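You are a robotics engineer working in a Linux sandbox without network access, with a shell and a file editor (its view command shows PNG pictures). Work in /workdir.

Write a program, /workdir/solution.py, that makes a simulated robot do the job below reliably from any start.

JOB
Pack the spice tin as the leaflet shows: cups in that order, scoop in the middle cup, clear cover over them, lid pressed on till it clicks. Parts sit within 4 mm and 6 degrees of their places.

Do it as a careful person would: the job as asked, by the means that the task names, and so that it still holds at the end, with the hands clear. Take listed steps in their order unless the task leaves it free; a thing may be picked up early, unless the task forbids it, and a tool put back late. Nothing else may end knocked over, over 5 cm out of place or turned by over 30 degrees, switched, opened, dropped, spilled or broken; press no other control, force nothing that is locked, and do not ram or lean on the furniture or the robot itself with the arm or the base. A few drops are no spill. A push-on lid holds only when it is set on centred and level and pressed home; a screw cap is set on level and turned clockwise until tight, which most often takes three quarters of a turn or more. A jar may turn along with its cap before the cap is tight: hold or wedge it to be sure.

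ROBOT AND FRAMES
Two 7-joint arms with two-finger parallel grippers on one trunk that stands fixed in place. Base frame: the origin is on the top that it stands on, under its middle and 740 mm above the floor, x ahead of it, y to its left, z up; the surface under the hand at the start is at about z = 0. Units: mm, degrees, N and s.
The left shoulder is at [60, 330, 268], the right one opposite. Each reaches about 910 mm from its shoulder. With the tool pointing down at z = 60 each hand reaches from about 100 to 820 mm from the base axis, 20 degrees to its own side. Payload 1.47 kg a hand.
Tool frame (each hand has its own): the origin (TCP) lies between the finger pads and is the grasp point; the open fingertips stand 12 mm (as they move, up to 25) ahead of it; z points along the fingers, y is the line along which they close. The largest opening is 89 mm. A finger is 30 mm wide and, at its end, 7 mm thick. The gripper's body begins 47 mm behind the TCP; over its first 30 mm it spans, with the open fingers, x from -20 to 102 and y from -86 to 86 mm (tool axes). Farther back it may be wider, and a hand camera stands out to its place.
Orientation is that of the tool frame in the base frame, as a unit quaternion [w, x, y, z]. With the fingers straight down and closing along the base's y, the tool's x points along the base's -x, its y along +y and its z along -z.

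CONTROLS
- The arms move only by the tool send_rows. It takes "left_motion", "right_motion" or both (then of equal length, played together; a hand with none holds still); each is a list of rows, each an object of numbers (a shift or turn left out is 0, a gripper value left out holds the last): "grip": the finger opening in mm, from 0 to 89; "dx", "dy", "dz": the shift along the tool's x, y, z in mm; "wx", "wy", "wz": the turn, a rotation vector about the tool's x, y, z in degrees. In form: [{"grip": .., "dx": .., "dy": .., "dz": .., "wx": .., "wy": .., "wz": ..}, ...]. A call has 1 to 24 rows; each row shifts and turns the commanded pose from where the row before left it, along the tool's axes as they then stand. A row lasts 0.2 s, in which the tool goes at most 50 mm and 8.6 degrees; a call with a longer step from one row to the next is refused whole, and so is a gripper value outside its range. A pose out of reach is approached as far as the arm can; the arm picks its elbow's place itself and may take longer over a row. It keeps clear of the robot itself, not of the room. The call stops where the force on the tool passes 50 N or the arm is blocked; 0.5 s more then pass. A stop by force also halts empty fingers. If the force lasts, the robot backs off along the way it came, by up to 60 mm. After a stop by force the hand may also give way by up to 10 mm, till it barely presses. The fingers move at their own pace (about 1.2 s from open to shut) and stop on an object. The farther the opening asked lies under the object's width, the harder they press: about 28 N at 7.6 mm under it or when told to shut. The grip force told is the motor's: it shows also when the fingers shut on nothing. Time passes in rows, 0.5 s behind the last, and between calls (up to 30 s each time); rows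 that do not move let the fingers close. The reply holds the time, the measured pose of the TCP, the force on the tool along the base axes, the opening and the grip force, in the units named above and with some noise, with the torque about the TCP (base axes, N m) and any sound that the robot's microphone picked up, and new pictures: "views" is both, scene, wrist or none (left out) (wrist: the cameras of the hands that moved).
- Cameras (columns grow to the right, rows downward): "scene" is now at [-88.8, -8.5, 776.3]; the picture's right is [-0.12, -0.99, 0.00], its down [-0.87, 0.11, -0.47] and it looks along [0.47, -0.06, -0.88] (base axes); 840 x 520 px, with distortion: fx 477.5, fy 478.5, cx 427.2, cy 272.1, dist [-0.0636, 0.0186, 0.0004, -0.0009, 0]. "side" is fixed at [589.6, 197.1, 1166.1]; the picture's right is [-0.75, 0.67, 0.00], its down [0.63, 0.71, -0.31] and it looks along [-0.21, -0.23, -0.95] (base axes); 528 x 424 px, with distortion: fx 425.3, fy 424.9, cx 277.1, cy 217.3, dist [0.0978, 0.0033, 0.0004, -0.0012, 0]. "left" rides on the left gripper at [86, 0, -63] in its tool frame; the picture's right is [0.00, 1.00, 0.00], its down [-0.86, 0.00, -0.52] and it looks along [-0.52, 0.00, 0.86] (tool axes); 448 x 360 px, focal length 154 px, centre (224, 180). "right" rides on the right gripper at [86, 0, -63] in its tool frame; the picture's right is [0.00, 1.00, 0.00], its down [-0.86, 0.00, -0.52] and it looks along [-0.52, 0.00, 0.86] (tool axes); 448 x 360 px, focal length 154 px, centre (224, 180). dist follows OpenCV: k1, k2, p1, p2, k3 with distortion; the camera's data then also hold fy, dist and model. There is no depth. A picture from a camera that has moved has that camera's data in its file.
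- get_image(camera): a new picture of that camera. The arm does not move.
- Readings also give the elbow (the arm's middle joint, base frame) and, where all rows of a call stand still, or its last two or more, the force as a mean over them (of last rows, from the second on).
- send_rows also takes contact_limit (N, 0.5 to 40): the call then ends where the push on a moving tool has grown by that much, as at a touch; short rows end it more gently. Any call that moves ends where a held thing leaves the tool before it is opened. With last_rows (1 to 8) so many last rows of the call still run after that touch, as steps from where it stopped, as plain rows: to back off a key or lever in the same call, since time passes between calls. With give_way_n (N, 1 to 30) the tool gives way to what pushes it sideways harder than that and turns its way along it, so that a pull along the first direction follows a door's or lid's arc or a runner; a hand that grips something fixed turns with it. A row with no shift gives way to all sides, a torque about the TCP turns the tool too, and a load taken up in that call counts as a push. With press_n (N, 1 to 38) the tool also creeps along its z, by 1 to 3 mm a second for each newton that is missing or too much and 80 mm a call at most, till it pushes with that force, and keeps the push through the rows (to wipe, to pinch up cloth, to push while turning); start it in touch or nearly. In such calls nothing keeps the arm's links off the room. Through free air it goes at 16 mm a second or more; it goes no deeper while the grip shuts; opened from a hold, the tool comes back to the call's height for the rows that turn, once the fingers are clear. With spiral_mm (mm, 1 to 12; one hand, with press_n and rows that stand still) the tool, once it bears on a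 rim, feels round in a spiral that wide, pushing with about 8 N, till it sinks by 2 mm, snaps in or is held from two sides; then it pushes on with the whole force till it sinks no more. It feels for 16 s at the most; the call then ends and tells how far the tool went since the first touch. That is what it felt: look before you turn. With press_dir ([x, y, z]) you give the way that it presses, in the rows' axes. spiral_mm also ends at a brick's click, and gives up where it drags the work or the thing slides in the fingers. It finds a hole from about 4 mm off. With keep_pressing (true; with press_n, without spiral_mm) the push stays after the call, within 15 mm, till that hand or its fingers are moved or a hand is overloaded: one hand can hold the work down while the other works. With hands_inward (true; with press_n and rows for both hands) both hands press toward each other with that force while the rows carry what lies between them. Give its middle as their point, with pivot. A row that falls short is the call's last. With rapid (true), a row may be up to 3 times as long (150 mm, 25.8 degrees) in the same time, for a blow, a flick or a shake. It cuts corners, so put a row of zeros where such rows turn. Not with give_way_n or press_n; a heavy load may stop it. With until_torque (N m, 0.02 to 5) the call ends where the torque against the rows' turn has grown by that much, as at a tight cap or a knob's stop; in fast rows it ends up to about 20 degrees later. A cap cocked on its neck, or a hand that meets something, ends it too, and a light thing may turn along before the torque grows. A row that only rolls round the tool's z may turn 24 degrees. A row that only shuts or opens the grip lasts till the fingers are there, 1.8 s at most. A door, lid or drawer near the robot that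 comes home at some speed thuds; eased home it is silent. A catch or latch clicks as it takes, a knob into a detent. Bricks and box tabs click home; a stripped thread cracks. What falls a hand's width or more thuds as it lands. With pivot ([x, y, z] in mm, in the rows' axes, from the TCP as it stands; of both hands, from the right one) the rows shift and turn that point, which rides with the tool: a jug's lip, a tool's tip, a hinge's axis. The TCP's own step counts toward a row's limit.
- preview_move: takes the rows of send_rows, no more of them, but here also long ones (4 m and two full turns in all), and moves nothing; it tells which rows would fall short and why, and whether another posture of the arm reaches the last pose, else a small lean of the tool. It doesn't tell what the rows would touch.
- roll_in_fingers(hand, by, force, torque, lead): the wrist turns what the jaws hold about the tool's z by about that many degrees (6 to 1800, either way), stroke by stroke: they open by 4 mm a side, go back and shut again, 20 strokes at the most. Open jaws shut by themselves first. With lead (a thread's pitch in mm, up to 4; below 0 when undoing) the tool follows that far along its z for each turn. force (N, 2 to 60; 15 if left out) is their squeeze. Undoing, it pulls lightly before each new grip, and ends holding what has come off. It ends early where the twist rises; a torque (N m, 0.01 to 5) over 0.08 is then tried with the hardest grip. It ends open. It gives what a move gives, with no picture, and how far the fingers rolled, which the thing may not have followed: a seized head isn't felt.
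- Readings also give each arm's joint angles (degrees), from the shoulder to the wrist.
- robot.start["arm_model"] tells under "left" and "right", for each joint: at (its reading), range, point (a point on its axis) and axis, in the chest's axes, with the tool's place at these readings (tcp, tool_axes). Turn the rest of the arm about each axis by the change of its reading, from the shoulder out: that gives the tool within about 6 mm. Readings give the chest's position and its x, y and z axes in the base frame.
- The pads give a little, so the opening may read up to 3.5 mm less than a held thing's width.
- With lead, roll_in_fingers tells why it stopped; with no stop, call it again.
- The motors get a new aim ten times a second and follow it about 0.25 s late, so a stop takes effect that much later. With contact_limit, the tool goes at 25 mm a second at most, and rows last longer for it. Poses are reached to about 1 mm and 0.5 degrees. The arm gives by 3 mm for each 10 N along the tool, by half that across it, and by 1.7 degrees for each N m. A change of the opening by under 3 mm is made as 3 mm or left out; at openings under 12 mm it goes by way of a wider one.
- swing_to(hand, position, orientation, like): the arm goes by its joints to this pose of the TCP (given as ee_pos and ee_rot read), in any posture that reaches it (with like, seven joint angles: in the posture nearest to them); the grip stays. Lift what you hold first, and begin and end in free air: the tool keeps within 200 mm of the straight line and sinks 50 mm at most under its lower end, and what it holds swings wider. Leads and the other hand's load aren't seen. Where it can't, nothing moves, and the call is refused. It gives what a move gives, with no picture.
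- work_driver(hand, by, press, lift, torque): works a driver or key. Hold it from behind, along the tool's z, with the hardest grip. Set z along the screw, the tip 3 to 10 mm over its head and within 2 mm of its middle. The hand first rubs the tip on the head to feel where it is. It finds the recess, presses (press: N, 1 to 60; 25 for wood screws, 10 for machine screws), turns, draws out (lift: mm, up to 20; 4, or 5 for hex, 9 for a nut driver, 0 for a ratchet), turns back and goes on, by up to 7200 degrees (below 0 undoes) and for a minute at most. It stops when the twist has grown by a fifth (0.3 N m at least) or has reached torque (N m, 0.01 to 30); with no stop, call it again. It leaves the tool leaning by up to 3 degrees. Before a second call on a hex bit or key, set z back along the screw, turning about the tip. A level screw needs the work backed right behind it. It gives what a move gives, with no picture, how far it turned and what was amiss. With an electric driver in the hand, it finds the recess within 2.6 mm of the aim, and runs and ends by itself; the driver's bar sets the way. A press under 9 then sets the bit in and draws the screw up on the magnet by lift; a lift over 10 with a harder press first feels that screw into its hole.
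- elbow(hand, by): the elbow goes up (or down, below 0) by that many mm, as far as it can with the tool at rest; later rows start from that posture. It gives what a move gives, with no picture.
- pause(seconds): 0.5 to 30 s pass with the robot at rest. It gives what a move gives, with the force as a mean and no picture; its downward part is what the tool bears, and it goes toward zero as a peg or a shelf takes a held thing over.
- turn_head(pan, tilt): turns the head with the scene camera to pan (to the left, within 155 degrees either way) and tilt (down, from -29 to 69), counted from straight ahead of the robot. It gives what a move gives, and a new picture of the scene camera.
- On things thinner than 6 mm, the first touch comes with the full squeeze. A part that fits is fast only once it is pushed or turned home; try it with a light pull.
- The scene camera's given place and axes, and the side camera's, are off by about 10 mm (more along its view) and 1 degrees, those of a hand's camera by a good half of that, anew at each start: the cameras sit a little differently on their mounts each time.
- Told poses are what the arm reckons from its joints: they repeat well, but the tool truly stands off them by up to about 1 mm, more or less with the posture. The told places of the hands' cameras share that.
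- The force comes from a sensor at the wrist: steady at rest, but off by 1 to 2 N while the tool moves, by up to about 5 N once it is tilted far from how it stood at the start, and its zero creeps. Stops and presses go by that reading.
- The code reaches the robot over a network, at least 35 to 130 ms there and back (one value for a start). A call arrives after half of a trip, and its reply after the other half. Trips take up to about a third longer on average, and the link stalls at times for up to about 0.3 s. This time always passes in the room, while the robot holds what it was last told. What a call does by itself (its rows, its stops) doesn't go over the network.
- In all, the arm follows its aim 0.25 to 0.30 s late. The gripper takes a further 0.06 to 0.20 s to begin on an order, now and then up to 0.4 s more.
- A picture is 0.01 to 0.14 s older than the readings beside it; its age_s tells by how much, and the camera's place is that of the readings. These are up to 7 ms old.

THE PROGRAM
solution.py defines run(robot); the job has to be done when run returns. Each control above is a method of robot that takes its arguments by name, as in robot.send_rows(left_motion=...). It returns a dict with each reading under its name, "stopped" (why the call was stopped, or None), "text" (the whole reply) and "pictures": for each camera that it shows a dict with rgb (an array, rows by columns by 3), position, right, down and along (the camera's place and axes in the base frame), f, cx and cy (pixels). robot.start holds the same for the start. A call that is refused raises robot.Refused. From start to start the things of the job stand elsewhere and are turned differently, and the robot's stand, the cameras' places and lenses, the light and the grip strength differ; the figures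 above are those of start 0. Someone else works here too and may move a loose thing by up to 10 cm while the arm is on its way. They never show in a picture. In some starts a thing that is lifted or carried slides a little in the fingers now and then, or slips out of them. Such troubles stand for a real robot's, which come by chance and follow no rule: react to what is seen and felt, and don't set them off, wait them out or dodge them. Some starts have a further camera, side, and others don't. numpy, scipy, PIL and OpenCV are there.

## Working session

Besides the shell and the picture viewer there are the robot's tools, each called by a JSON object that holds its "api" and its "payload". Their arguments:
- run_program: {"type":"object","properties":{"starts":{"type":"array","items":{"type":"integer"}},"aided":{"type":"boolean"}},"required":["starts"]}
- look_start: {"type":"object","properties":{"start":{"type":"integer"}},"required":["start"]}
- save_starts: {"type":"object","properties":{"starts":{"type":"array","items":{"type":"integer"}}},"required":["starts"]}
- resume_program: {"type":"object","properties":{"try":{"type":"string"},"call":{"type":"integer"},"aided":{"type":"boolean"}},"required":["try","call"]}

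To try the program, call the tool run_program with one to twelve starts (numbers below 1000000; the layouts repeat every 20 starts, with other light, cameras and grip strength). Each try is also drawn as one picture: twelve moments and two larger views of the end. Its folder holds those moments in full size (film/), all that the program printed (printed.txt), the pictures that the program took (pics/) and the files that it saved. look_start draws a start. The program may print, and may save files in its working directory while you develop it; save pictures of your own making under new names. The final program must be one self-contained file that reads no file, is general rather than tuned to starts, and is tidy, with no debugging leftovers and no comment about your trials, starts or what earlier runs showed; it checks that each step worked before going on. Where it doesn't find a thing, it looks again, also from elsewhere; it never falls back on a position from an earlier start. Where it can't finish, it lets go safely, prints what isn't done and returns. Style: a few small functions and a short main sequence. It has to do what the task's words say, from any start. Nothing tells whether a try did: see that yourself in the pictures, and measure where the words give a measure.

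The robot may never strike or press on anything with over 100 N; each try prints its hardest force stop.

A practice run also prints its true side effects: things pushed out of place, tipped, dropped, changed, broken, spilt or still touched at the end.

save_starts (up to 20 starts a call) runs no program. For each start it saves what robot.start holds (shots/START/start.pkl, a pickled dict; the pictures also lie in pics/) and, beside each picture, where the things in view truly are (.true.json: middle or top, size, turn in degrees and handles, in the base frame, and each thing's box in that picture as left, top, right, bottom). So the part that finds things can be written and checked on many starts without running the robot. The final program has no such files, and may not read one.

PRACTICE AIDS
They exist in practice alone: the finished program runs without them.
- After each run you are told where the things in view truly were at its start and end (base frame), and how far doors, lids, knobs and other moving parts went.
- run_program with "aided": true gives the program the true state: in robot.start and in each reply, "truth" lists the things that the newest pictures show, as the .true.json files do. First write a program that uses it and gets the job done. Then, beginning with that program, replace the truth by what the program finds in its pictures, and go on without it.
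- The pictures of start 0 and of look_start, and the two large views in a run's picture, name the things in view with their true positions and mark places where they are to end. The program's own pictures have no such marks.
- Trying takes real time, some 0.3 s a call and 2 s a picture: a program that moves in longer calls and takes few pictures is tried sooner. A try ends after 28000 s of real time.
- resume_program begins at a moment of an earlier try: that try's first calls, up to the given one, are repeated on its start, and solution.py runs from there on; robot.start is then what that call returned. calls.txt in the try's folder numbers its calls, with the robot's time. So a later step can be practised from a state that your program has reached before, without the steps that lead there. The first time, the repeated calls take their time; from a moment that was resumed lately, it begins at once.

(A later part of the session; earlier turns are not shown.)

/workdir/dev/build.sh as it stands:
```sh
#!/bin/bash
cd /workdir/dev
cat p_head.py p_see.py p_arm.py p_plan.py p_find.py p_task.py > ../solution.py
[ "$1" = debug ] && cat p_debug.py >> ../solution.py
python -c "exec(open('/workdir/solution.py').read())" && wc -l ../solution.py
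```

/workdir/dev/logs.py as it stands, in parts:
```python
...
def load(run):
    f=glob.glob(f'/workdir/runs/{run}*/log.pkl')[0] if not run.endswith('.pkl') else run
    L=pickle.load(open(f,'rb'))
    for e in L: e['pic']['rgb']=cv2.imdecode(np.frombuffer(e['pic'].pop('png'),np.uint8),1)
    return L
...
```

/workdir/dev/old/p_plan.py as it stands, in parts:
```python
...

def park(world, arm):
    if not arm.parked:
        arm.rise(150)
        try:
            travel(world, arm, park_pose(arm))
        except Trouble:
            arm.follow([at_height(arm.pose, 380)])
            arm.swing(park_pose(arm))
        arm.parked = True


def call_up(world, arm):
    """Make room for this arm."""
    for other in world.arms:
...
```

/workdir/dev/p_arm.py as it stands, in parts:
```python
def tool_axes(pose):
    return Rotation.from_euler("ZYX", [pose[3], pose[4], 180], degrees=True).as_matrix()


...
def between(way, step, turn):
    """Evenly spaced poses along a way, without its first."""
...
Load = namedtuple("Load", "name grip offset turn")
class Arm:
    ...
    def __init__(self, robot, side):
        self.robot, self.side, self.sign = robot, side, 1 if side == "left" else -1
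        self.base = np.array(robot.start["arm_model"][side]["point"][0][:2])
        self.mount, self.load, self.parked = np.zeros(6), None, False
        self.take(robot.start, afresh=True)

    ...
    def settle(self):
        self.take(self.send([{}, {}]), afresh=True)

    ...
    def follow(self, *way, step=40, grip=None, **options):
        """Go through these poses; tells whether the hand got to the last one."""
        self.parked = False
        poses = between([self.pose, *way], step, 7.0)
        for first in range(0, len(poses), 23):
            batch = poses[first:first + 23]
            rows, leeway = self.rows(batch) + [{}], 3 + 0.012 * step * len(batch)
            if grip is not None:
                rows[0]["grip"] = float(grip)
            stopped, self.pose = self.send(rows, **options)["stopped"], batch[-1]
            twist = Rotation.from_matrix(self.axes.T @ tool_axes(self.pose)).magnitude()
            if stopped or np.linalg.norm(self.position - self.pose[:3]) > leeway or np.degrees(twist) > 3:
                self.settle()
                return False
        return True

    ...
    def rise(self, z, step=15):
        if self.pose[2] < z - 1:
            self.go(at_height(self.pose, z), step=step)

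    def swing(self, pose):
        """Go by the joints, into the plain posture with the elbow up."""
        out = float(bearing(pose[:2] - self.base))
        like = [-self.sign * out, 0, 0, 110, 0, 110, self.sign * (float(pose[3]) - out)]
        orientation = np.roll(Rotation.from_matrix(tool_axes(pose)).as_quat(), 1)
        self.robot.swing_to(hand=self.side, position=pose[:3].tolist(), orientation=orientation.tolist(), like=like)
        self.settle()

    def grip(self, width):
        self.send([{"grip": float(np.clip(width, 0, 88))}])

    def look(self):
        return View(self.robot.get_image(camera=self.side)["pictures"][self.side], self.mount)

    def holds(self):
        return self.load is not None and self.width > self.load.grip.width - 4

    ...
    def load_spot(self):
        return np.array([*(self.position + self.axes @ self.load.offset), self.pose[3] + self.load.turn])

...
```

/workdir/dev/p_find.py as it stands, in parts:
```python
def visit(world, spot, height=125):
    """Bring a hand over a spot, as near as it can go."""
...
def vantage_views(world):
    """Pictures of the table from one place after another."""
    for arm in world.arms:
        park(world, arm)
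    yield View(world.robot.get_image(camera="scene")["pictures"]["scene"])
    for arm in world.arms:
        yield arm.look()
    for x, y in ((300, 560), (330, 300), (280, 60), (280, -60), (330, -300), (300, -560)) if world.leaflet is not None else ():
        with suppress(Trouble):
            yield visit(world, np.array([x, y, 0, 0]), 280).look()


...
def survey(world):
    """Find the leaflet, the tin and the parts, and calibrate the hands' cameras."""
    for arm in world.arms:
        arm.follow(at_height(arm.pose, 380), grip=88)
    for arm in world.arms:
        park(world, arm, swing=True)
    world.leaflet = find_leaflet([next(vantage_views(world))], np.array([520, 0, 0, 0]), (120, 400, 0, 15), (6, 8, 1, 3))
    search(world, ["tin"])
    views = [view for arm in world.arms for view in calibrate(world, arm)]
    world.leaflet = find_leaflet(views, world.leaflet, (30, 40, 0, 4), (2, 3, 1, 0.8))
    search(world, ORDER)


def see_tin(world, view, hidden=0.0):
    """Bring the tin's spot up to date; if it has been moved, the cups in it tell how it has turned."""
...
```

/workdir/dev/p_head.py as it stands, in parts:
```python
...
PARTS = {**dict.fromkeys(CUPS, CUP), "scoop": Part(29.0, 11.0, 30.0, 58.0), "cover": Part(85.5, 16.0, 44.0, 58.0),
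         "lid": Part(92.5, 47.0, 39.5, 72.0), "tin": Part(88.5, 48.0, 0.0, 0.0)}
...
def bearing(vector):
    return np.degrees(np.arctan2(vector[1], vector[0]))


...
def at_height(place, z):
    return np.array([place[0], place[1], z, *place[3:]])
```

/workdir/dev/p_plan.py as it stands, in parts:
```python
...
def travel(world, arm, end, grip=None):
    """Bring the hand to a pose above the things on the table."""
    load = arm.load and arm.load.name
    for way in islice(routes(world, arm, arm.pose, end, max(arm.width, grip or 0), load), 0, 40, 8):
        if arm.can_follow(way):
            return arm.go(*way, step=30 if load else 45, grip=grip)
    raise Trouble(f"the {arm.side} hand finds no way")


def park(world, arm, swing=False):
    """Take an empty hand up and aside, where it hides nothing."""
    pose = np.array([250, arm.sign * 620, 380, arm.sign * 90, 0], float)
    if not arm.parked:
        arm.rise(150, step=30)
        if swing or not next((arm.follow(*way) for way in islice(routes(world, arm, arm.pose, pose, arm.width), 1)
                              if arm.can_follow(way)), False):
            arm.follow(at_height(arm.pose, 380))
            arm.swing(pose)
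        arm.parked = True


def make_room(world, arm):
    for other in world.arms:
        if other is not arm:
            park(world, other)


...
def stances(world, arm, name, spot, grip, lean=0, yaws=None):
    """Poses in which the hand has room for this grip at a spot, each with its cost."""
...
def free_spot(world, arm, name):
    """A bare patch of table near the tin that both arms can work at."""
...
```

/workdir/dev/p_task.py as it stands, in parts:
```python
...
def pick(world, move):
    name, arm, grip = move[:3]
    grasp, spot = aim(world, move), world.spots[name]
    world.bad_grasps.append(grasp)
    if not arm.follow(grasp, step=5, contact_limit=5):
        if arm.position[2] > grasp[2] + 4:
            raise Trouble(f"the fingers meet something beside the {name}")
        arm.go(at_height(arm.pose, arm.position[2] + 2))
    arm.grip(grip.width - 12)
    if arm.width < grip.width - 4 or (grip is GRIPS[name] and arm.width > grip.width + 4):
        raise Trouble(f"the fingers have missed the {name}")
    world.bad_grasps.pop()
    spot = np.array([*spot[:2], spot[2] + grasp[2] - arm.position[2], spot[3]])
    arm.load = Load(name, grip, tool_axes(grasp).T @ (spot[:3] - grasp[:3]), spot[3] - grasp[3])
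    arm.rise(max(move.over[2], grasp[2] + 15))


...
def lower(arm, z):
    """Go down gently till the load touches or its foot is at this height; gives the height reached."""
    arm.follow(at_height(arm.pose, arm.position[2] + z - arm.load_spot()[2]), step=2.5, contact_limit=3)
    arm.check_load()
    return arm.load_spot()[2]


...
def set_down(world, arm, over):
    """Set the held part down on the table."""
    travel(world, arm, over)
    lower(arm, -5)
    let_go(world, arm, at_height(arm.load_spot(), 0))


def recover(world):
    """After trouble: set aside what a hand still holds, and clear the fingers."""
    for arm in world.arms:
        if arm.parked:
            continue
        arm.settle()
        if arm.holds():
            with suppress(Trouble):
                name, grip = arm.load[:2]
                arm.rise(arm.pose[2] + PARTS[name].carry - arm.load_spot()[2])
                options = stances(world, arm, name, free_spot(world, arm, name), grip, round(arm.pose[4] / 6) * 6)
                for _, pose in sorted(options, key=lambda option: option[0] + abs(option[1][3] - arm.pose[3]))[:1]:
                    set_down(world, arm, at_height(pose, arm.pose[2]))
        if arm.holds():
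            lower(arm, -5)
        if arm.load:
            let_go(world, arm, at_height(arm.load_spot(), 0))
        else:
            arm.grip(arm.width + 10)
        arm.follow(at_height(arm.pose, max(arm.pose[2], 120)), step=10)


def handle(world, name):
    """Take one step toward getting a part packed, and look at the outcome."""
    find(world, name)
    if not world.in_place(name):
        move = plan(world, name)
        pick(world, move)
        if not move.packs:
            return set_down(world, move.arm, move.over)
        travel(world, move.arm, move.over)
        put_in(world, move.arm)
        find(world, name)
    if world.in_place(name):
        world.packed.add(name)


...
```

```bash
cd /workdir/dev; python - <<'EOF'
def sub(f,a,b):
    s=open(f).read(); assert s.count(a)==1,(f,a,s.count(a)); open(f,'w').write(s.replace(a,b))
sub('p_arm.py','between([self.pose, *way], step, 7.0)','between([self.pose, *way], step, 6.5)')
sub('p_arm.py','3 + 0.012 * step * len(batch)','min(9, 3 + 0.012 * step * len(batch))')
sub('p_arm.py','np.degrees(twist) > 3','np.degrees(twist) > 2')
sub('p_arm.py','''        self.mount, self.load, self.parked = np.zeros(6), None, False
''','''        self.rest = np.array([250, self.sign * 620, 380, self.sign * 90, 0], float)
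        self.mount, self.load, self.parked = np.zeros(6), None, False
''')
s=open('p_arm.py').read(); a=s.index('    def swing('); b=s.index('    def grip(')
open('p_arm.py','w').write(s[:a]+'''    def swing_to_rest(self):
        """Go by the joints, into the plain posture with the elbow up."""
        out = float(bearing(self.rest[:2] - self.base))
        like = [-self.sign * out, 0, 0, 110, 0, 110, 90 - self.sign * out]
        orientation = np.roll(Rotation.from_matrix(tool_axes(self.rest)).as_quat(), 1)
        self.robot.swing_to(hand=self.side, position=self.rest[:3].tolist(), orientation=orientation.tolist(), like=like)
        self.settle()
        self.parked = True

'''+s[b:])
s=open('p_plan.py').read(); a=s.index('def park('); b=s.index('def make_room(')
open('p_plan.py','w').write(s[:a]+'''def park(world, arm):
    """Take an empty hand up and aside, where it hides nothing."""
    if not arm.parked:
        try:
            arm.rise(150, step=30)
            travel(world, arm, arm.rest)
        except Trouble:
            arm.follow(at_height(arm.pose, arm.rest[2]))
            arm.swing_to_rest()
        arm.parked = True


'''+s[b:])
sub('p_plan.py','step=30 if load else 45','step=30 if load else 40')
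sub('p_find.py',' if world.leaflet is not None else ():',':')
sub('p_find.py','arm.follow(at_height(arm.pose, 380), grip=88)','arm.follow(at_height(arm.pose, arm.rest[2]), grip=88)')
sub('p_find.py','park(world, arm, swing=True)','arm.swing_to_rest()')
sub('p_task.py','''    spot = np.array([*spot[:2], spot[2] + grasp[2] - arm.position[2], spot[3]])
    arm.load = Load(name, grip, tool_axes(grasp).T @ (spot[:3] - grasp[:3]), spot[3] - grasp[3])
''','''    offset = arm.axes.T @ (spot[:3] - arm.position)
    arm.load = Load(name, grip, np.array([offset[0], -grip.aside, offset[2]]), spot[3] - grasp[3])
''')
s=open('p_task.py').read(); a=s.index('def recover('); b=s.index('def handle(')
s=s[:a]+'''def set_aside(world, arm):
    name, grip = arm.load[:2]
    arm.rise(arm.pose[2] + PARTS[name].carry - arm.load_spot()[2])
    options = stances(world, arm, name, free_spot(world, arm, name), grip, arm.pose[4])
    for _, pose in sorted(options, key=lambda option: option[0] + abs(option[1][3] - arm.pose[3]))[:1]:
        set_down(world, arm, at_height(pose, arm.pose[2]))


def recover(world, arm):
    """After trouble: set down what the hand still holds, and get the fingers clear."""
    arm.settle()
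    if arm.holds():
        with suppress(Trouble, world.robot.Refused):
            set_aside(world, arm)
        with suppress(Trouble):
            if arm.holds():
                lower(arm, -5)
            elif not arm.load:
                see_tin(world, visit(world, world.spots["tin"]).look())
    if arm.load:
        world.spots[arm.load.name], arm.load = at_height(arm.load_spot(), 0), None
    arm.grip(arm.width + 10)
    arm.follow(at_height(arm.pose, max(arm.pose[2], 120)), step=10)


'''+s[b:]
s=s.replace('''            recover(world)
''','''            for arm in world.arms:
                if not arm.parked:
                    recover(world, arm)
''')
open('p_task.py','w').write(s)
EOF
./build.sh debug
```

```text
1017 ../solution.py
```

{"api": "run_program", "payload": {"starts": [23,20,26], "aided": true}}

```text
start 23: the program ran to its end; ended at 374 s after 327 calls; force stops 0; side effects: none; picture: runs/013_start23/film.png
truly, at the start (base frame, mm): round spice tin middle [267.0, 1.0, 24.0], turned 91.0 degrees; turmeric cup middle [437.0, 104.0, 20.0], turned 26.0 degrees; chilli powder cup middle [477.0, 330.0, 20.0], turned -57.0 degrees; mustard seed cup middle [465.0, 1.0, 20.0], turned 49.0 degrees; urad dal cup middle [276.0, 298.0, 20.0], turned 17.0 degrees; cumin seed cup middle [221.0, 200.0, 20.0], turned 121.0 degrees; fennel seed cup middle [394.0, 238.0, 20.0], turned 31.0 degrees; red lentil cup middle [228.0, 397.0, 20.0], turned -50.0 degrees; brass spice scoop middle [133.0, -117.0, 6.0], turned 118.0 degrees; clear inner cover middle [450.0, 519.0, 8.0], turned 41.0 degrees; spice tin lid middle [366.0, -328.0, 24.0], turned -164.0 degrees; leaflet middle [641.0, 54.0, 133.0], turned -93.0 degrees
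truly, at the end (base frame, mm): round spice tin middle [265.0, -1.0, 24.0], turned 92.0 degrees; turmeric cup middle [266.0, -1.0, 24.0], turned 29.0 degrees; chilli powder cup middle [324.0, 0.0, 24.0], turned -117.0 degrees; mustard seed cup middle [293.0, 50.0, 24.0], turned 49.0 degrees; urad dal cup middle [237.0, 49.0, 24.0], turned 17.0 degrees; cumin seed cup middle [208.0, -2.0, 24.0], turned 123.0 degrees; fennel seed cup middle [237.0, -51.0, 24.0], turned 33.0 degrees; red lentil cup middle [295.0, -51.0, 24.0], turned -50.0 degrees; brass spice scoop middle [265.0, -1.0, 36.0], turned -91.0 degrees; clear inner cover middle [265.0, -1.0, 52.0], turned 41.0 degrees; spice tin lid middle [265.0, -1.0, 63.0], turned -161.0 degrees
#327 GOOD len 1.3, fen 0.8, cum 1.1, ura 0.8, mus 1.4, chi 1.8, tur 1.0, sco 0.2 -1deg, cov 0.0, lid 0.0 turn 0
END t 374 cpu 11.8

start 20: the program ran to its end; ended at 518 s after 456 calls; force stops 0; side effects: none; picture: runs/013_start20/film.png
truly, at the start (base frame, mm): round spice tin middle [366.0, -75.0, 24.0], turned -102.0 degrees; turmeric cup middle [183.0, -229.0, 20.0], turned -16.0 degrees; chilli powder cup middle [129.0, -114.0, 20.0], turned -146.0 degrees; mustard seed cup middle [171.0, -409.0, 20.0], turned 69.0 degrees; urad dal cup middle [343.0, 134.0, 20.0], turned 117.0 degrees; cumin seed cup middle [322.0, -301.0, 20.0], turned -79.0 degrees; fennel seed cup middle [154.0, 257.0, 20.0], turned 45.0 degrees; red lentil cup middle [432.0, 103.0, 20.0], turned -178.0 degrees; brass spice scoop middle [555.0, -297.0, 6.0], turned -157.0 degrees; clear inner cover middle [483.0, 371.0, 8.0], turned -44.0 degrees; spice tin lid middle [432.0, -475.0, 24.0], turned -20.0 degrees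; leaflet middle [623.0, -42.0, 133.0], turned -81.0 degrees
truly, at the end (base frame, mm): round spice tin middle [366.0, -75.0, 24.0], turned -102.0 degrees; turmeric cup middle [183.0, -229.0, 20.0], turned -16.0 degrees; chilli powder cup middle [129.0, -114.0, 20.0], turned -146.0 degrees; mustard seed cup middle [171.0, -409.0, 20.0], turned 69.0 degrees; urad dal cup middle [337.0, -23.0, 24.0], turned 119.0 degrees; cumin seed cup middle [309.0, -74.0, 24.0], turned -77.0 degrees; fennel seed cup middle [338.0, -126.0, 24.0], turned 44.0 degrees; red lentil cup middle [396.0, -125.0, 24.0], turned -177.0 degrees; brass spice scoop middle [555.0, -297.0, 6.0], turned -157.0 degrees; clear inner cover middle [483.0, 371.0, 8.0], turned -44.0 degrees; spice tin lid middle [432.0, -475.0, 24.0], turned -20.0 degrees
#290 Trying again, as the urad is nowhere to be seen.
#387 Trying again, as the urad is nowhere to be seen.
#390 Trying again, as no hand gets there to look.
#393 Trying again, as no hand gets there to look.
#396 Trying again, as no hand gets there to look.
#399 Trying again, as no hand gets there to look.
#402 Trying again, as no hand gets there to look.
#405 Trying again, as no hand gets there to look.
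#408 Trying again, as no hand gets there to look.
#411 Trying again, as no hand gets there to look.
#414 Trying again, as no hand gets there to look.
#417 Trying again, as no hand gets there to look.
#420 Trying again, as no hand gets there to look.
#423 Trying again, as no hand gets there to look.
#426 Trying again, as no hand gets there to look.
#429 Trying again, as no hand gets there to look.
#432 Trying again, as no hand gets there to look.
#435 Trying again, as no hand gets there to look.
#438 Trying again, as no hand gets there to look.
#441 Trying again, as no hand gets there to look.
#444 Trying again, as no hand gets there to look.
#447 Trying again, as no hand gets there to look.
#450 Trying again, as no hand gets there to look.
#453 Giving up, as too many tries have failed. Not packed: urad, mustard, chilli, turmeric, scoop, cover, lid.
#456 BAD len 1.3, fen 1.4, cum 1.1, ura 2.2, mus 444.3 z-4, chi 297.1 z-4, tur 239.2 z-4, sco 301.1 z-30 -67deg, cov 461.1 z-44, lid 405.4 z-40 turn 0
END t 518 cpu 25.2

start 26: the program ran to its end; ended at 513 s after 449 calls; force stops 0; side effects: none; picture: runs/013_start26/film.png
truly, at the start (base frame, mm): round spice tin middle [384.0, 35.0, 24.0], turned 16.0 degrees; turmeric cup middle [172.0, -38.0, 20.0], turned -26.0 degrees; chilli powder cup middle [277.0, 492.0, 20.0], turned 30.0 degrees; mustard seed cup middle [230.0, 66.0, 20.0], turned -177.0 degrees; urad dal cup middle [456.0, 318.0, 20.0], turned -64.0 degrees; cumin seed cup middle [272.0, -153.0, 20.0], turned 140.0 degrees; fennel seed cup middle [362.0, 360.0, 20.0], turned 24.0 degrees; red lentil cup middle [162.0, 279.0, 20.0], turned -82.0 degrees; brass spice scoop middle [156.0, -255.0, 6.0], turned 64.0 degrees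; clear inner cover middle [494.0, 565.0, 8.0], turned -160.0 degrees; spice tin lid middle [492.0, -286.0, 24.0], turned 163.0 degrees; leaflet middle [633.0, 116.0, 133.0], turned -88.0 degrees
truly, at the end (base frame, mm): round spice tin middle [384.0, 35.0, 24.0], turned 16.0 degrees; turmeric cup middle [384.0, 35.0, 24.0], turned -24.0 degrees; chilli powder cup middle [442.0, 35.0, 24.0], turned -78.0 degrees; mustard seed cup middle [412.0, 86.0, 24.0], turned -162.0 degrees; urad dal cup middle [355.0, 85.0, 24.0], turned -62.0 degrees; cumin seed cup middle [325.0, 35.0, 24.0], turned 140.0 degrees; fennel seed cup middle [355.0, -16.0, 24.0], turned 25.0 degrees; red lentil cup middle [412.0, -14.0, 24.0], turned -81.0 degrees; brass spice scoop middle [217.0, -181.0, 18.0], turned 170.0 degrees; clear inner cover middle [494.0, 565.0, 8.0], turned -160.0 degrees; spice tin lid middle [492.0, -286.0, 24.0], turned 163.0 degrees
#287 Trying again, as the scoop does not keep still.
#317 Trying again, as the right hand did not get through.
#344 Trying again, as the scoop does not keep still.
#358 Trying again, as the fingers have missed the scoop.
#424 Trying again, as no hand reaches the scoop.
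#430 Trying again, as no hand reaches the scoop.
#436 Trying again, as no hand reaches the scoop.
#442 Trying again, as no hand reaches the scoop.
#445 Giving up, as too many tries have failed. Not packed: scoop, cover, lid.
#449 BAD len 1.1, fen 1.2, cum 1.5, ura 0.3, mus 1.4, chi 0.5, tur 0.0, sco 276.3 z-33 -100deg, cov 541.3 z-44, lid 338.7 z-40 turn 0
END t 513 cpu 14.6
```

```bash
cd /workdir; grep -v follow runs/013_start23/notes.txt | cut -c1-170 | head -130
```

```text
  13.1 #8 SEARCH {'tin': 17}
  31.5 #24 MOUNT 5 [ 1.  -0.8 -1.7  0.2  0.3 -0.3] tin err [-0.4  0.3  0.   0. ] worst 1.34
  56.1 #43 MOUNT 5 [0.1 1.1 3.5 0.1 0.  0. ] tin err [-0.8  0.8  0.   0. ] worst 0.99
  63.5 #48 SEARCH {'lentil': 4, 'fennel': 16, 'cumin': 14, 'urad': 3, 'mustard': 11, 'chilli': 15, 'turmeric': 15, 'scoop': 8, 'cover': 1, 'lid': 6}
  68.4 #51 sight lentil True [227.7 399.    0.    0. ] err [-0.3  2.   0.   0. ] tilt 0
  68.4 #52 PLAN lentil left 55.5 [227.7 399.   53.7 -60.    0. ] [294.9 -48.  111.7 -60.    0. ] packs
  75.0 #56 sight lentil True [228.5 397.4   0.    0. ] err [0.5 0.4 0.  0. ] tilt 0
  76.3 #58 sight lentil True [228.3 397.7   0.    0. ] err [0.3 0.7 0.  0. ] tilt 0
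  79.7 #60   grip 43.5 55.6
  85.7 #64   tin tin (array([0.6, 0. , 0. , 0. ]), array([ 1.4, -0.8,  0. ,  0. ])) 0
  85.7 #64   held lentil (array([ 0.4,  0.2, -0.2,  0. ]), array([0.1, 0. , 0. , 0. ])) 0
  86.8 #66   tin tin (array([ 0.5, -0.2,  0. ,  0. ]), array([-0.1, -0.2,  0. ,  0. ])) 0
  86.8 #66   held lentil (array([-0.8,  0.6,  0.3,  0. ]), array([ 0.1, -0.3,  0. ,  0. ])) 0
  87.8 #68   tin tin (array([ 0.8, -0.3,  0. ,  0. ]), array([ 0.3, -0.1,  0. ,  0. ])) 0
  87.8 #68   held lentil (array([ 0.6, -0.6,  0.3,  0. ]), array([ 0.8, -0.6,  0. ,  0. ])) 0
  88.9 #70   tin tin (array([ 0.6, -0. ,  0. ,  0. ]), array([-0.2,  0.3,  0. ,  0. ])) 0
  88.9 #70   held lentil (array([ 0.2, -0.1,  0. ,  0. ]), array([0.4, 0.1, 0. , 0. ])) 0
  96.1 #73 lower lentil -1.0 4.1 [0.2, -0.3, -0.2] [0.06, 0.07, -0.01]
  97.3 #74   grip 62.6 62.4
 101.4 #79 sight lentil True [296.9 -48.5   4.    0. ] err [-0.1  0.5  0.   0. ] tilt 0 off place [0.4 0.7 0.  0. ]
 104.0 #82 sight fennel True [394.7 238.1   0.    0. ] err [0.7 0.1 0.  0. ] tilt 0
 104.0 #83 PLAN fennel left 55.5 [394.7 238.1  53.7  60.    0. ] [238.9 -49.2 111.7  60.    0. ] packs
 109.1 #86 sight fennel True [394.1 239.2   0.    0. ] err [0.1 1.2 0.  0. ] tilt 0
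 110.4 #88 sight fennel True [394.1 239.1   0.    0. ] err [0.1 1.1 0.  0. ] tilt 0
 113.9 #90   grip 43.5 54.7
 119.6 #94   tin tin (array([0. , 0.5, 0. , 0. ]), array([-0.7,  0.9,  0. ,  0. ])) 0
 119.6 #94   held fennel (array([ 0.1,  1. , -0.4,  0. ]), array([-0.1, -0.4,  0. ,  0. ])) 0
 120.7 #96   tin tin (array([-0.2,  0.6,  0. ,  0. ]), array([-0.2,  0.1,  0. ,  0. ])) 0
 120.7 #96   held fennel (array([ 0.3,  0.8, -0.1,  0. ]), array([-0.4,  0.1,  0. ,  0. ])) 0
 121.7 #98   tin tin (array([-0.4,  0.3,  0. ,  0. ]), array([-0.2, -0.3,  0. ,  0. ])) 0
 121.7 #98   held fennel (array([ 0.3,  0.6, -0.5,  0. ]), array([-0.6, -0.3,  0. ,  0. ])) 0
 126.1 #99 lower fennel 14.0 12.8 [0.4, -0.3, -1.0] [0.03, 0.06, 0.0]
 127.1 #100   grip 61.7 61.6
 131.5 #105 sight fennel True [238.5 -47.1   4.    0. ] err [0.5 0.9 0.  0. ] tilt 0 off place [0.2 1.2 0.  0. ]
 134.0 #108 sight cumin True [221.4 201.2   0.    0. ] err [0.4 1.2 0.  0. ] tilt 0
 134.0 #109 PLAN cumin left 55.5 [221.4 201.2  53.7   0.    0. ] [209.5   1.5 111.7   0.    0. ] packs
 136.6 #112 sight cumin True [221.9 200.7   0.    0. ] err [0.9 0.7 0.  0. ] tilt 0
 137.9 #114 sight cumin True [221.6 200.9   0.    0. ] err [0.6 0.9 0.  0. ] tilt 0
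 141.3 #116   grip 43.5 55.6
 145.5 #120   tin tin (array([-0.2,  0.1,  0. ,  0. ]), array([-0.2, -0.4,  0. ,  0. ])) 0
 145.5 #120   held cumin (array([-0.1,  0.9,  0.1,  0. ]), array([0.5, 1.2, 0. , 0. ])) 0
 146.6 #122   tin tin (array([-0.5,  0.3,  0. ,  0. ]), array([-0.3,  0.2,  0. ,  0. ])) 0
 146.6 #122   held cumin (array([-0.1,  1.2,  0.3,  0. ]), array([0.2, 1.1, 0. , 0. ])) 0
 151.0 #123 lower cumin 14.0 14.3 [0.4, -0.7, -1.5] [0.09, 0.06, 0.01]
 152.1 #124   grip 62.6 62.4
 156.1 #129 sight cumin True [210.    1.7   4.    0. ] err [-0.   1.7  0.   0. ] tilt 0 off place [0.9 0.  0.  0. ]
 158.7 #132 sight urad True [277.1 298.7   0.    0. ] err [1.1 0.7 0.  0. ] tilt 0
 158.7 #133 PLAN urad left 55.5 [277.1 298.7  53.7 -60.    0. ] [237.8  51.5 111.7 -60.    0. ] packs
 161.6 #136 sight urad True [276.6 298.3   0.    0. ] err [0.6 0.3 0.  0. ] tilt 0
 162.9 #138 sight urad True [276.7 298.1   0.    0. ] err [0.7 0.1 0.  0. ] tilt 0
 166.3 #140   grip 43.5 54.5
 170.7 #144   tin tin (array([-0.8,  0.7,  0. ,  0. ]), array([-0.3,  0.1,  0. ,  0. ])) 0
 170.7 #144   held urad (array([0.6, 0.8, 0.2, 0. ]), array([0.7, 1.2, 0. , 0. ])) 0
 171.7 #146   tin tin (array([-0.8, -0. ,  0. ,  0. ]), array([ 0. , -0.8,  0. ,  0. ])) 0
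 171.7 #146   held urad (array([-0.2,  0.5, -0.2,  0. ]), array([0.4, 0.8, 0. , 0. ])) 0
 172.8 #148   tin tin (array([-0.7,  0. ,  0. ,  0. ]), array([0.1, 0.1, 0. , 0. ])) 0
 172.8 #148   held urad (array([ 0.1,  0.2, -0.3,  0. ]), array([-0.3,  0.5,  0. ,  0. ])) 0
 173.8 #150   tin tin (array([-0.8,  0.1,  0. ,  0. ]), array([-0.1,  0.1,  0. ,  0. ])) 0
 173.8 #150   held urad (array([-0.1,  0.5, -0.3,  0. ]), array([-0.1,  0.4,  0. ,  0. ])) 0
 178.2 #151 lower urad 14.0 14.0 [0.0, -0.7, -1.3] [0.09, -0.01, 0.0]
 179.2 #152   grip 61.5 61.6
 183.2 #157 sight urad True [238.5  51.2   4.    0. ] err [0.5 0.2 0.  0. ] tilt 0 off place [1.2 0.1 0.  0. ]
 185.3 #160 sight mustard True [465.1   1.6   0.    0. ] err [0.1 0.6 0.  0. ] tilt 0
 185.3 #161 PLAN mustard left 55.5 [ 465.1    1.6   53.7 -120.     0. ] [ 294.8   51.1  111.7 -120.     0. ] packs
 188.3 #164 sight mustard True [464.3   1.1   0.    0. ] err [-0.7  0.1  0.   0. ] tilt 0
 189.6 #166 sight mustard True [464.1   0.9   0.    0. ] err [-0.9 -0.1  0.   0. ] tilt 0
 192.8 #168   grip 43.5 55.6
 196.8 #172   tin tin (array([-0.8,  0.2,  0. ,  0. ]), array([ 0.2, -0.1,  0. ,  0. ])) 0
 196.8 #172   held mustard (array([-0.9, -0.3,  0.2,  0. ]), array([-0.3,  0.1,  0. ,  0. ])) 0
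 197.8 #174   tin tin (array([-1.2,  0.7,  0. ,  0. ]), array([-0.4,  0.5,  0. ,  0. ])) 0
 197.8 #174   held mustard (array([-1.2,  0. ,  0.7,  0. ]), array([-0.6,  0.3,  0. ,  0. ])) 0
 202.2 #175 lower mustard 14.0 14.11 [-0.1, -0.6, -1.3] [0.07, -0.02, 0.0]
 203.2 #176   grip 62.6 62.4
 207.1 #181 sight mustard True [294.2  52.2   4.    0. ] err [0.2 0.2 0.  0. ] tilt 0 off place [-0.8  0.8  0.   0. ]
 210.1 #184 sight chilli True [477.2 329.7   0.    0. ] err [ 0.2 -0.3  0.   0. ] tilt 0
 210.1 #185 PLAN chilli left 55.5 [ 477.2  329.7   53.7 -120.     0. ] [ 323.8    1.6  111.7 -180.     0. ] packs
 211.5 #188 sight chilli True [477.1 329.7   0.    0. ] err [ 0.1 -0.3  0.   0. ] tilt 0
 212.9 #190 sight chilli True [477.2 329.7   0.    0. ] err [ 0.2 -0.3  0.   0. ] tilt 0
 216.3 #192   grip 43.5 55.6
 221.5 #196   tin tin (array([0.1, 0.8, 0. , 0. ]), array([0.7, 0.2, 0. , 0. ])) 0
 221.5 #196   held chilli (array([-1.5, -0.4, -0. ,  0. ]), array([-1.3, -0.1,  0. ,  0. ])) 0
 222.6 #198   tin tin (array([-0.7,  0.9,  0. ,  0. ]), array([-0.7,  0.1,  0. ,  0. ])) 0
 222.6 #198   held chilli (array([-1.5,  1. ,  0.8,  0. ]), array([-1.2,  1.1,  0. ,  0. ])) 0
 223.6 #200   tin tin (array([-0.6,  0.6,  0. ,  0. ]), array([ 0.1, -0.3,  0. ,  0. ])) 0
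 223.6 #200   held chilli (array([-0.3,  0.3,  0.4,  0. ]), array([-0.8,  0.8,  0. ,  0. ])) 0
 224.6 #202   tin tin (array([0.1, 0.6, 0. , 0. ]), array([0.7, 0. , 0. , 0. ])) 0
 224.6 #202   held chilli (array([-0.7, -0.4,  0.1,  0. ]), array([-0.7, -0.1,  0. ,  0. ])) 0
 230.0 #204 lower chilli 14.0 13.1 [0.2, -0.8, -1.1] [0.09, 0.04, 0.01]
 231.2 #205   grip 62.6 62.4
 235.6 #210 sight chilli True [324.8   2.2   4.    0. ] err [-0.2  0.2  0.   0. ] tilt 0 off place [0.7 0.5 0.  0. ]
 237.3 #213 sight turmeric True [436.1 104.    0.    0. ] err [-0.9  0.   0.   0. ] tilt 0
 237.3 #214 PLAN turmeric left 55.5 [ 436.1  104.    53.7 -150.     0. ] [ 266.6    1.7  111.7 -150.     0. ] packs
 238.7 #217 sight turmeric True [436.9 104.2   0.    0. ] err [-0.1  0.2  0.   0. ] tilt 0
 239.9 #219 sight turmeric True [436.5 104.2   0.    0. ] err [-0.5  0.2  0.   0. ] tilt 0
 243.3 #221   grip 43.5 55.2
 247.3 #225   tin tin (array([-0.4,  0.4,  0. ,  0. ]), array([-0.1, -0.3,  0. ,  0. ])) 0
 247.3 #225   held turmeric (array([-1.4,  1. ,  0.2,  0. ]), array([-0.8,  0.8,  0. ,  0. ])) 0
 248.4 #227   tin tin (array([-0.1,  0.2,  0. ,  0. ]), array([ 0.3, -0.1,  0. ,  0. ])) 0
 248.4 #227   held turmeric (array([-0.5,  0.3,  0.1,  0. ]), array([-0.2,  0.8,  0. ,  0. ])) 0
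 252.8 #228 lower turmeric 14.0 14.4 [0.2, -0.8, -1.5] [0.1, 0.03, 0.0]
 253.8 #229   grip 62.2 62.0
 257.8 #234 sight turmeric True [267.1   1.    4.    0. ] err [0.1 0.  0.  0. ] tilt 0 off place [0.4 0.  0.  0. ]
 272.2 #241 sight scoop True [ 138.4 -125.3    0.   118.8] err [ 1.2 -0.3  0.   0.8] tilt 0
 272.2 #242 PLAN scoop right 19.6 [ 134.  -117.4   31.   -61.2    0. ] [266.7   1.   89.   90.    0. ] packs
 274.4 #245 sight scoop True [ 138.  -125.4    0.   118.5] err [ 0.8 -0.5  0.   0.5] tilt 0
 276.2 #247 sight scoop True [ 137.9 -124.7    0.   119.5] err [0.7 0.2 0.  1.5] tilt 0
 280.2 #249   grip 7.6 19.6
 288.2 #254   tin tin (array([-0.6,  0.8,  0. ,  0. ]), array([-0.4,  0.8,  0. ,  0. ])) 0
 288.2 #254   held scoop (array([-0.6, -0.4,  0.2,  1.4]), array([-0.5,  0.1,  0. ,  0.4])) 0
 292.5 #256 lower scoop 25.0 30.04 [-0.3, 0.2, 0.4] [-0.03, -0.04, 0.0]
 293.5 #257   grip 22.8 23.2
 297.9 #262 sight scoop True [266.6  11.3  30.  -92.7] err [-0.6  1.3  0.  -1.7] tilt 0 off place [ 0.6  0.4  0.  -2.7]
 309.3 #269 sight cover True [449.8 521.    0.    0. ] err [-0.2  2.   0.   0. ] tilt 0
 309.3 #270 PLAN cover left 17.2 [449.8 521.   31.5  60.    0. ] [266.    1.9  89.5  60.    0. ] packs
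 311.5 #273 sight cover True [449.7 521.    0.    0. ] err [-0.3  2.   0.   0. ] tilt 0
 312.8 #275 sight cover True [449.5 521.    0.    0. ] err [-0.5  2.   0.   0. ] tilt 0
 316.8 #277   grip 5.2 17.6
 322.9 #281   tin tin (array([-0. ,  1.1,  0. ,  0. ]), array([1. , 0.2, 0. , 0. ])) 0
 324.0 #283   tin tin (array([-0.5,  0.8,  0. ,  0. ]), array([-0.5, -0.3,  0. ,  0. ])) 0
 327.2 #285 lower cover 39.0 44.1 [0.0, -1.1, -0.7] [0.13, 0.02, 0.0]
 328.1 #286   grip 27.6 27.2
 332.4 #291 sight cover True [266.4   2.2  44.    0. ] err [-0.6  1.2  0.   0. ] tilt 0 off place [-0.1  0.3  0.   0. ]
 340.5 #297 sight lid True [ 366. -327.    0.    0.] err [0. 1. 0. 0.] tilt 0
 340.5 #298 PLAN lid right 27.5 [ 366.  -327.    56.8  -60.     0. ] [266.5   1.9 128.8 -60.    0. ] packs
 342.7 #301 sight lid True [ 366.4 -327.1    0.     0. ] err [0.4 0.9 0.  0. ] tilt 0
 344.0 #303 sight lid True [ 365.2 -327.1    0.     0. ] err [-0.8  0.9  0.   0. ] tilt 0
 347.4 #305   grip 15.5 27.6
 352.6 #309   held lid (array([-0.2,  0.6, -0. ,  0. ]), array([ 0.7, -1.2,  0. ,  0. ])) 0
 353.7 #311   held lid (array([-0.1,  0.7, -0.1,  0. ]), array([ 0.8, -1.2,  0. ,  0. ])) 0
 354.7 #313   held lid (array([ 0. ,  0.4, -0.3,  0. ]), array([ 0.2, -1. ,  0. ,  0. ])) 0
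```

```bash
cd /workdir; grep -v follow runs/013_start20/notes.txt | cut -c1-170 | awk '/MOUNT|SEARCH|urad|PRINT|preview/' | head -40; echo; grep -A200 "sight scoop" runs/013_start26/notes.txt | cut -c1-190 | head -90
```

```text
  13.3 #8 SEARCH {'tin': 14}
  32.9 #24 MOUNT 5 [ 2.7  6.9 -2.  -0.1  0.2  0.1] tin err [1.1 0.6 0.  0. ] worst 1.16
  59.1 #43 MOUNT 5 [ 6.7  2.3  1.1 -0.1  0.2  0.3] tin err [0.6 1.6 0.  0. ] worst 0.44
  93.9 #69 SEARCH {'lentil': 14, 'fennel': 17, 'cumin': 5, 'urad': 4, 'mustard': 3, 'chilli': 16, 'turmeric': 14, 'scoop': 14, 'cover': 3, 'lid': 8}
 230.8 #172 sight urad True [344.2 134.5   0.    0. ] err [1.2 0.5 0.  0. ] tilt 0
 230.8 #173 PLAN urad left 55.5 [344.2 134.5  53.7 -60.    0. ] [338.3 -23.5 111.7 -60.    0. ] packs
 236.5 #176 sight urad True [343.9 133.4   0.    0. ] err [ 0.9 -0.6  0.   0. ] tilt 0
 237.9 #178 sight urad True [343.7 133.4   0.    0. ] err [ 0.7 -0.6  0.   0. ] tilt 0
 245.2 #184   held urad (array([-0.1, -1.1,  0.4,  0. ]), array([-0.2,  0.1,  0. ,  0. ])) 0
 246.4 #186   held urad (array([-0.5, -0.7,  0.2,  0. ]), array([-0.4,  0. ,  0. ,  0. ])) 0
 247.6 #188   held urad (array([-0.1, -0.5,  0.2,  0. ]), array([-0.1, -0.4,  0. ,  0. ])) 0
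 248.8 #190   held urad (array([ 0.2, -1.3,  0.9,  0. ]), array([-0.1, -0.9,  0. ,  0. ])) 0
 254.6 #192 lower urad 14.0 12.9 [0.1, 0.4, -0.8] [-0.06, 0.01, 0.01]
 260.0 #198 FALLEN urad False [337.7 -23.9   4.    0. ] [337. -23.   4.   0.] 0
 260.0 #198 sight urad False [337.7 -23.9   4.    0. ] err [ 0.7 -0.9  0.   0. ] tilt 0 off place [0.4 0.  0.  0. ]
 268.8 #203 SEARCH {'urad': 360}
 272.3 #206 sight urad False [ 426 -372    0    0] err [  89. -349.   -4.    0.] tilt 0
 297.4 #232 SEARCH {'urad': 388}
 300.2 #235 sight urad False [ 470 -388    0    0] err [ 133. -365.   -4.    0.] tilt 0
 325.4 #261 SEARCH {'urad': 356}
 328.3 #264 sight urad False [ 386 -376    0    0] err [  49. -353.   -4.    0.] tilt 0
 353.9 #290 SEARCH {'urad': 546}
 353.9 #290 PRINT Trying again, as the urad is nowhere to be seen.
 359.3 #296 sight urad False [ 410 -564    0    0] err [  73. -541.   -4.    0.] tilt 0
 363.2 #300 SEARCH {'urad': 359}
 366.6 #303 sight urad False [ 422 -372    0    0] err [  85. -349.   -4.    0.] tilt 0
 392.4 #329 SEARCH {'urad': 388}
 396.0 #332 sight urad False [ 470 -388    0    0] err [ 133. -365.   -4.    0.] tilt 0
 422.1 #358 SEARCH {'urad': 356}
 425.1 #361 sight urad False [ 382 -376    0    0] err [  45. -353.   -4.    0.] tilt 0
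 450.3 #387 SEARCH {'urad': 360}
 450.3 #387 PRINT Trying again, as the urad is nowhere to be seen.
 453.5 #390 PRINT Trying again, as no hand gets there to look.
 456.5 #393 PRINT Trying again, as no hand gets there to look.
 459.4 #396 PRINT Trying again, as no hand gets there to look.
 462.4 #399 PRINT Trying again, as no hand gets there to look.
 465.4 #402 PRINT Trying again, as no hand gets there to look.
 468.4 #405 PRINT Trying again, as no hand gets there to look.
 471.3 #408 PRINT Trying again, as no hand gets there to look.
 474.2 #411 PRINT Trying again, as no hand gets there to look.

 311.9 #256 sight scoop True [ 153.9 -263.3    0.    68.6] err [ 1.8 -0.2  0.   4.6] tilt 0
 311.9 #257 PLAN scoop right 19.6 [ 161.5 -262.1   29.8    8.6   18. ] [ 227.5 -198.    87.8   15.    18. ] ASIDE
 314.8 #259   follow right [ 161.5 -262.1  110.     8.6   18. ]  miss [ 0.6 -0.3  0.2] 62.0
 314.8 #260 sight scoop True [ 153.4 -263.2    0.    68.3] err [ 1.4 -0.1  0.   4.3] tilt 0
 316.1 #261   follow right [ 161.1 -262.1   75.     8.6   18. ]  miss [-0.3  0.3 -0.8] 62.0
 316.1 #262 sight scoop True [ 153.3 -262.6    0.    67.2] err [1.3 0.5 0.  3.2] tilt 0
 319.4 #263   follow right [ 161.  -261.4   29.8    8.6   18. ]  miss [0.1 0.1 0.3] 62.0
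 321.0 #264 TRUTH moved brass spice scoop [156.0, -255.0, 6.0] [162.0, -259.0, 6.0] 64.0 23.0
 321.0 #264   grip 7.6 18.8
 322.5 #265   follow right [ 161.  -261.4   87.8    8.6   18. ]  miss [-0.5  0.   0.2] 18.8
 324.2 #267   follow right [ 227.5 -198.    87.8   15.    18. ]  miss [ 0.4  0.2 -0.1] 18.8
 331.7 #270   follow right [ 227.5 -198.    25.3   15.    18. ] FAILED miss [0.4 0.3 4.8] 18.8
 331.7 #270 lower scoop -5 -0.09 [0.5, 0.0, 0.9] [-0.01, 0.02, 0.0]
 332.9 #271   grip 30.8 30.8
 336.2 #273   follow right [ 227.9 -197.7  110.    15.1   18.1]  miss [-0.2 -0.5  0.2] 30.8
 337.9 #275   follow right [ 220.1 -200.   137.3   15.1    0. ]  miss [ 0.2 -0.1  0.2] 87.6
 337.9 #276 sight scoop True [ 221.6 -199.7    0.    33.7] err [ 1.4 -0.2  0.   3.7] tilt 0
 337.9 #277 PLAN scoop right 19.6 [ 229.1 -194.7   31.    33.7    0. ] [384.4  35.2  89.  -90.    0. ] packs
 339.7 #279   follow right [ 229.1 -194.7  110.    33.7    0. ]  miss [-0.3 -0.2 -0.2] 36.4
 339.7 #280 sight scoop True [ 222.1 -197.8    0.    29.7] err [ 1.9  1.7  0.  -0.3] tilt 0
 341.1 #281   follow right [ 229.9 -193.4   75.    29.7    0. ]  miss [-0.2  0.5 -0.2] 36.4
 341.1 #282 sight scoop True [ 222.6 -199.3    0.    32.7] err [2.4 0.2 0.  2.7] tilt 0
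 342.2 #283   follow right [ 230.2 -194.5   75.    32.7    0. ]  miss [-0.4  0.7 -0.1] 36.4
 342.2 #284 sight scoop True [ 221.3 -197.8    0.    27.6] err [ 1.1  1.7  0.  -2.4] tilt 0
 343.3 #285   follow right [ 229.3 -193.6   75.    27.6    0. ]  miss [ 0.5 -0.3 -0.2] 36.4
 343.3 #286 sight scoop True [ 222.1 -199.7    0.    32.5] err [ 1.9 -0.2  0.   2.5] tilt 0
 344.4 #287   follow right [ 229.7 -194.9   75.    32.5    0. ]  miss [ 0.4 -0.   1. ] 36.4
 344.4 #287 PRINT Trying again, as the scoop does not keep still.
 346.4 #289   grip 46.4 46.4
 348.2 #290   follow right [ 230. -195.  120.   32.   -0.]  miss [-0.9 -0.3 -0.2] 46.4
 349.4 #292   follow right [ 222.1 -199.7  137.3   32.     0. ]  miss [ 0.7  0.1 -0.1] 88.0
 349.4 #293 sight scoop True [ 222.  -197.9    0.    29.9] err [ 1.8  1.6  0.  -0.1] tilt 0
 349.4 #294 PLAN scoop right 19.6 [ 229.8 -193.4   31.    29.9    0. ] [384.4  35.2  89.  -90.    0. ] packs
 350.9 #296   follow right [ 229.8 -193.4  110.    29.9    0. ]  miss [-0.3  0.1  0.4] 35.6
 350.9 #297 sight scoop True [ 222.1 -198.     0.    29.5] err [ 1.9  1.5  0.  -0.5] tilt 0
 352.2 #298   follow right [ 229.9 -193.6   75.    29.5    0. ]  miss [-0.5  0.1 -0.2] 35.6
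 352.2 #299 sight scoop True [ 221.9 -200.2    0.    33.6] err [ 1.7 -0.7  0.   3.6] tilt 0
 353.4 #300   follow right [ 229.4 -195.3   75.    33.6    0. ]  miss [ 0.4 -0.1  0.1] 35.6
 353.4 #301 sight scoop True [ 221.7 -199.8    0.    33.2] err [ 1.5 -0.3  0.   3.2] tilt 0
 356.1 #302   follow right [ 229.2 -194.9   31.    33.2    0. ]  miss [ 0.4 -0.5 -0.2] 35.6
 357.5 #303   grip 7.6 19.6
 359.1 #304   follow right [ 229.2 -194.9   89.    33.2    0. ]  miss [-0.   0.7  0.1] 19.6
 363.9 #306   follow right [384.4  35.2  89.  -90.    0. ]  miss [ 1.3 -0.6 -0.1] 19.6
 363.9 #307   tin tin (array([0.3, 0.8, 0. , 0. ]), array([-0.1,  0.6,  0. ,  0. ])) 0
 363.9 #307   held scoop (array([   1. ,   -4.2,    0.2, -159.6]), array([  -0.1,   -3.8,    0. , -163.6])) 0
 370.8 #309   follow right [384.4  39.6  89.   73.6   0. ]  miss [ 0.1 -0.5 -0.1] 19.6
 370.8 #310   tin tin (array([1.3, 1.3, 0. , 0. ]), array([0.9, 0.5, 0. , 0. ])) 0
 370.8 #310   held scoop (array([2.1, 2.6, 0.2, 0.3]), array([ 1. ,  1.6,  0. , -3.3])) 0
 377.5 #312   follow right [386.8  52.2  89.  -86.7   0. ]  miss [ 0.1 -0.9  0.2] 19.6
 377.5 #313   tin tin (array([0.2, 0.8, 0. , 0. ]), array([-1.1, -0.4,  0. ,  0. ])) 0
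 377.5 #313   held scoop (array([ 0.5, -9.3,  0.5, 46.7]), array([ 0.3, -8.6,  0. , 43.4])) 0
 380.0 #314   follow right [ 384.5   44.5   89.  -133.4    0. ]  miss [-0.   0.3 -0.4] 19.6
 380.0 #315   tin tin (array([0.1, 0.8, 0. , 0. ]), array([-0.1, -0.1,  0. ,  0. ])) 0
 380.0 #315   held scoop (array([  -5.2,   -5.4,   -0.1, -162.3]), array([  -5.3,   -5.5,    0. , -165.9])) 0
 382.9 #317   follow right [ 383.2   43.9   89.  -284.1    0. ] FAILED miss [0.5 0.2 0.3] 19.6
 382.9 #317 PRINT Trying again, as the right hand did not get through.
 387.1 #320   follow right [ 220.  -209.1   89.3  -90.     0.3]  miss [-1.4  1.1 -0.7] 19.6
 394.2 #322   follow right [ 220.  -209.1   25.6  -90.     0.3] FAILED miss [ 0.3  0.  29. ] 19.6
 394.2 #322 lower scoop -5 23.92 [0.6, -0.1, 0.2] [0.0, 0.06, 0.0]
 395.2 #323   grip 22.8 23.2
 398.1 #325   follow right [ 220.3 -209.1  110.   -90.1    0.2]  miss [ 0.2 -0.8  0.2] 23.2
 401.1 #327   follow right [384.1  35.8 137.3 -60.1   0. ]  miss [ 0.1  0.9 -1. ] 88.4
 401.9 #329   grip 98.4 88.4
 402.9 #330   follow right [384.1  35.8 137.3 -60.1   0. ]  miss [ 0.   0.4 -0.1] 88.4
 405.4 #332   follow right [ 220.3 -200.1  137.3  -60.1    0. ]  miss [ 0.1  0.1 -0.6] 88.4
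 405.4 #333 sight scoop True [ 218.1 -183.6    0.  -225.8] err [ -3.7  -3.    3.  -74.8] tilt 90
 405.4 #334 PLAN scoop right 19.6 [ 211.9 -177.2   31.   -45.8    0. ] [384.3  36.1  89.   90.    0. ] packs
 407.2 #336   follow right [ 211.9 -177.2  110.   -45.8    0. ]  miss [-0.2  0.3  1.1] 36.0
 407.2 #337 sight scoop True [ 218.3 -182.7    0.  -210.6] err [ -3.6  -2.    3.  -59.6] tilt 90
 408.7 #338   follow right [ 210.5 -178.1   75.   -30.6    0. ]  miss [ 0.2 -0.  -0.2] 36.0
 408.7 #339 sight scoop True [ 218.8 -182.2    0.  -203.9] err [ -3.1  -1.5   3.  -52.9] tilt 90
 410.0 #340   follow right [ 210.6 -178.5   75.   -23.9    0. ]  miss [ 0.6 -0.4 -0.1] 36.0
 410.0 #341 sight scoop True [ 218.7 -181.7    0.  -199. ] err [ -3.1  -1.1   3.  -48. ] tilt 90
 411.2 #342   follow right [ 210.2 -178.8   75.   -19.     0. ]  miss [-0.3  0.4  0.1] 36.0
 411.2 #343 sight scoop True [ 218.8 -181.6    0.  -195.2] err [ -3.1  -1.    3.  -44.2] tilt 90
 412.3 #344   follow right [ 210.1 -179.3   75.   -15.2    0. ]  miss [-0.   0.1 -0.1] 36.0
 412.3 #344 PRINT Trying again, as the scoop does not keep still.
 414.4 #346   grip 46.0 46.0
 416.2 #347   follow right [ 210.2 -179.2  120.   -15.3   -0. ]  miss [-0.6 -0.4  0.2] 46.0
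 418.0 #349   follow right [ 218.8 -181.6  137.3  -15.3    0. ]  miss [-0.1 -0.1 -0. ] 88.4
 418.0 #350 sight scoop True [ 218.9 -181.4    0.  -191.9] err [ -3.   -0.8   3.  -40.9] tilt 90
 418.0 #351 PLAN scoop right 19.6 [ 210.1 -179.6   31.   -11.9    0. ] [384.3  36.1  89.   90.    0. ] packs
 419.4 #353   follow right [ 210.1 -179.6  110.   -11.9    0. ]  miss [ 0.4  0.4 -0.1] 35.6
 419.4 #354 sight scoop True [ 219.1 -181.2    0.  -188.9] err [ -2.7  -0.6   3.  -37.9] tilt 90
 420.7 #355   follow right [ 210.2 -179.8   75.    -8.9    0. ]  miss [-0.3 -0.4  0.1] 35.6
 420.7 #356 sight scoop True [ 218.3 -181.2    0.  -188.9] err [ -3.6  -0.6   3.  -37.9] tilt 90
 423.4 #357   follow right [ 209.4 -179.8   31.    -8.9    0. ]  miss [-0.3  0.6 -0.3] 35.6
 425.3 #358 TRUTH moved brass spice scoop [214.0, -185.0, 18.0] [217.0, -181.0, 18.0] -151.0 173.0
 425.3 #358   grip 7.6 11.2
 425.3 #358 PRINT Trying again, as the fingers have missed the scoop.
```

```bash
cd /workdir/dev; python logs.py 013_start20 1.3 3 190,198,171,167; cp ../view/a.png ../view/b.png; python logs.py 013_start26 1 4 280,282,284,301,307,310,313,315,333,337,339,356
```

```text
(no output)
```

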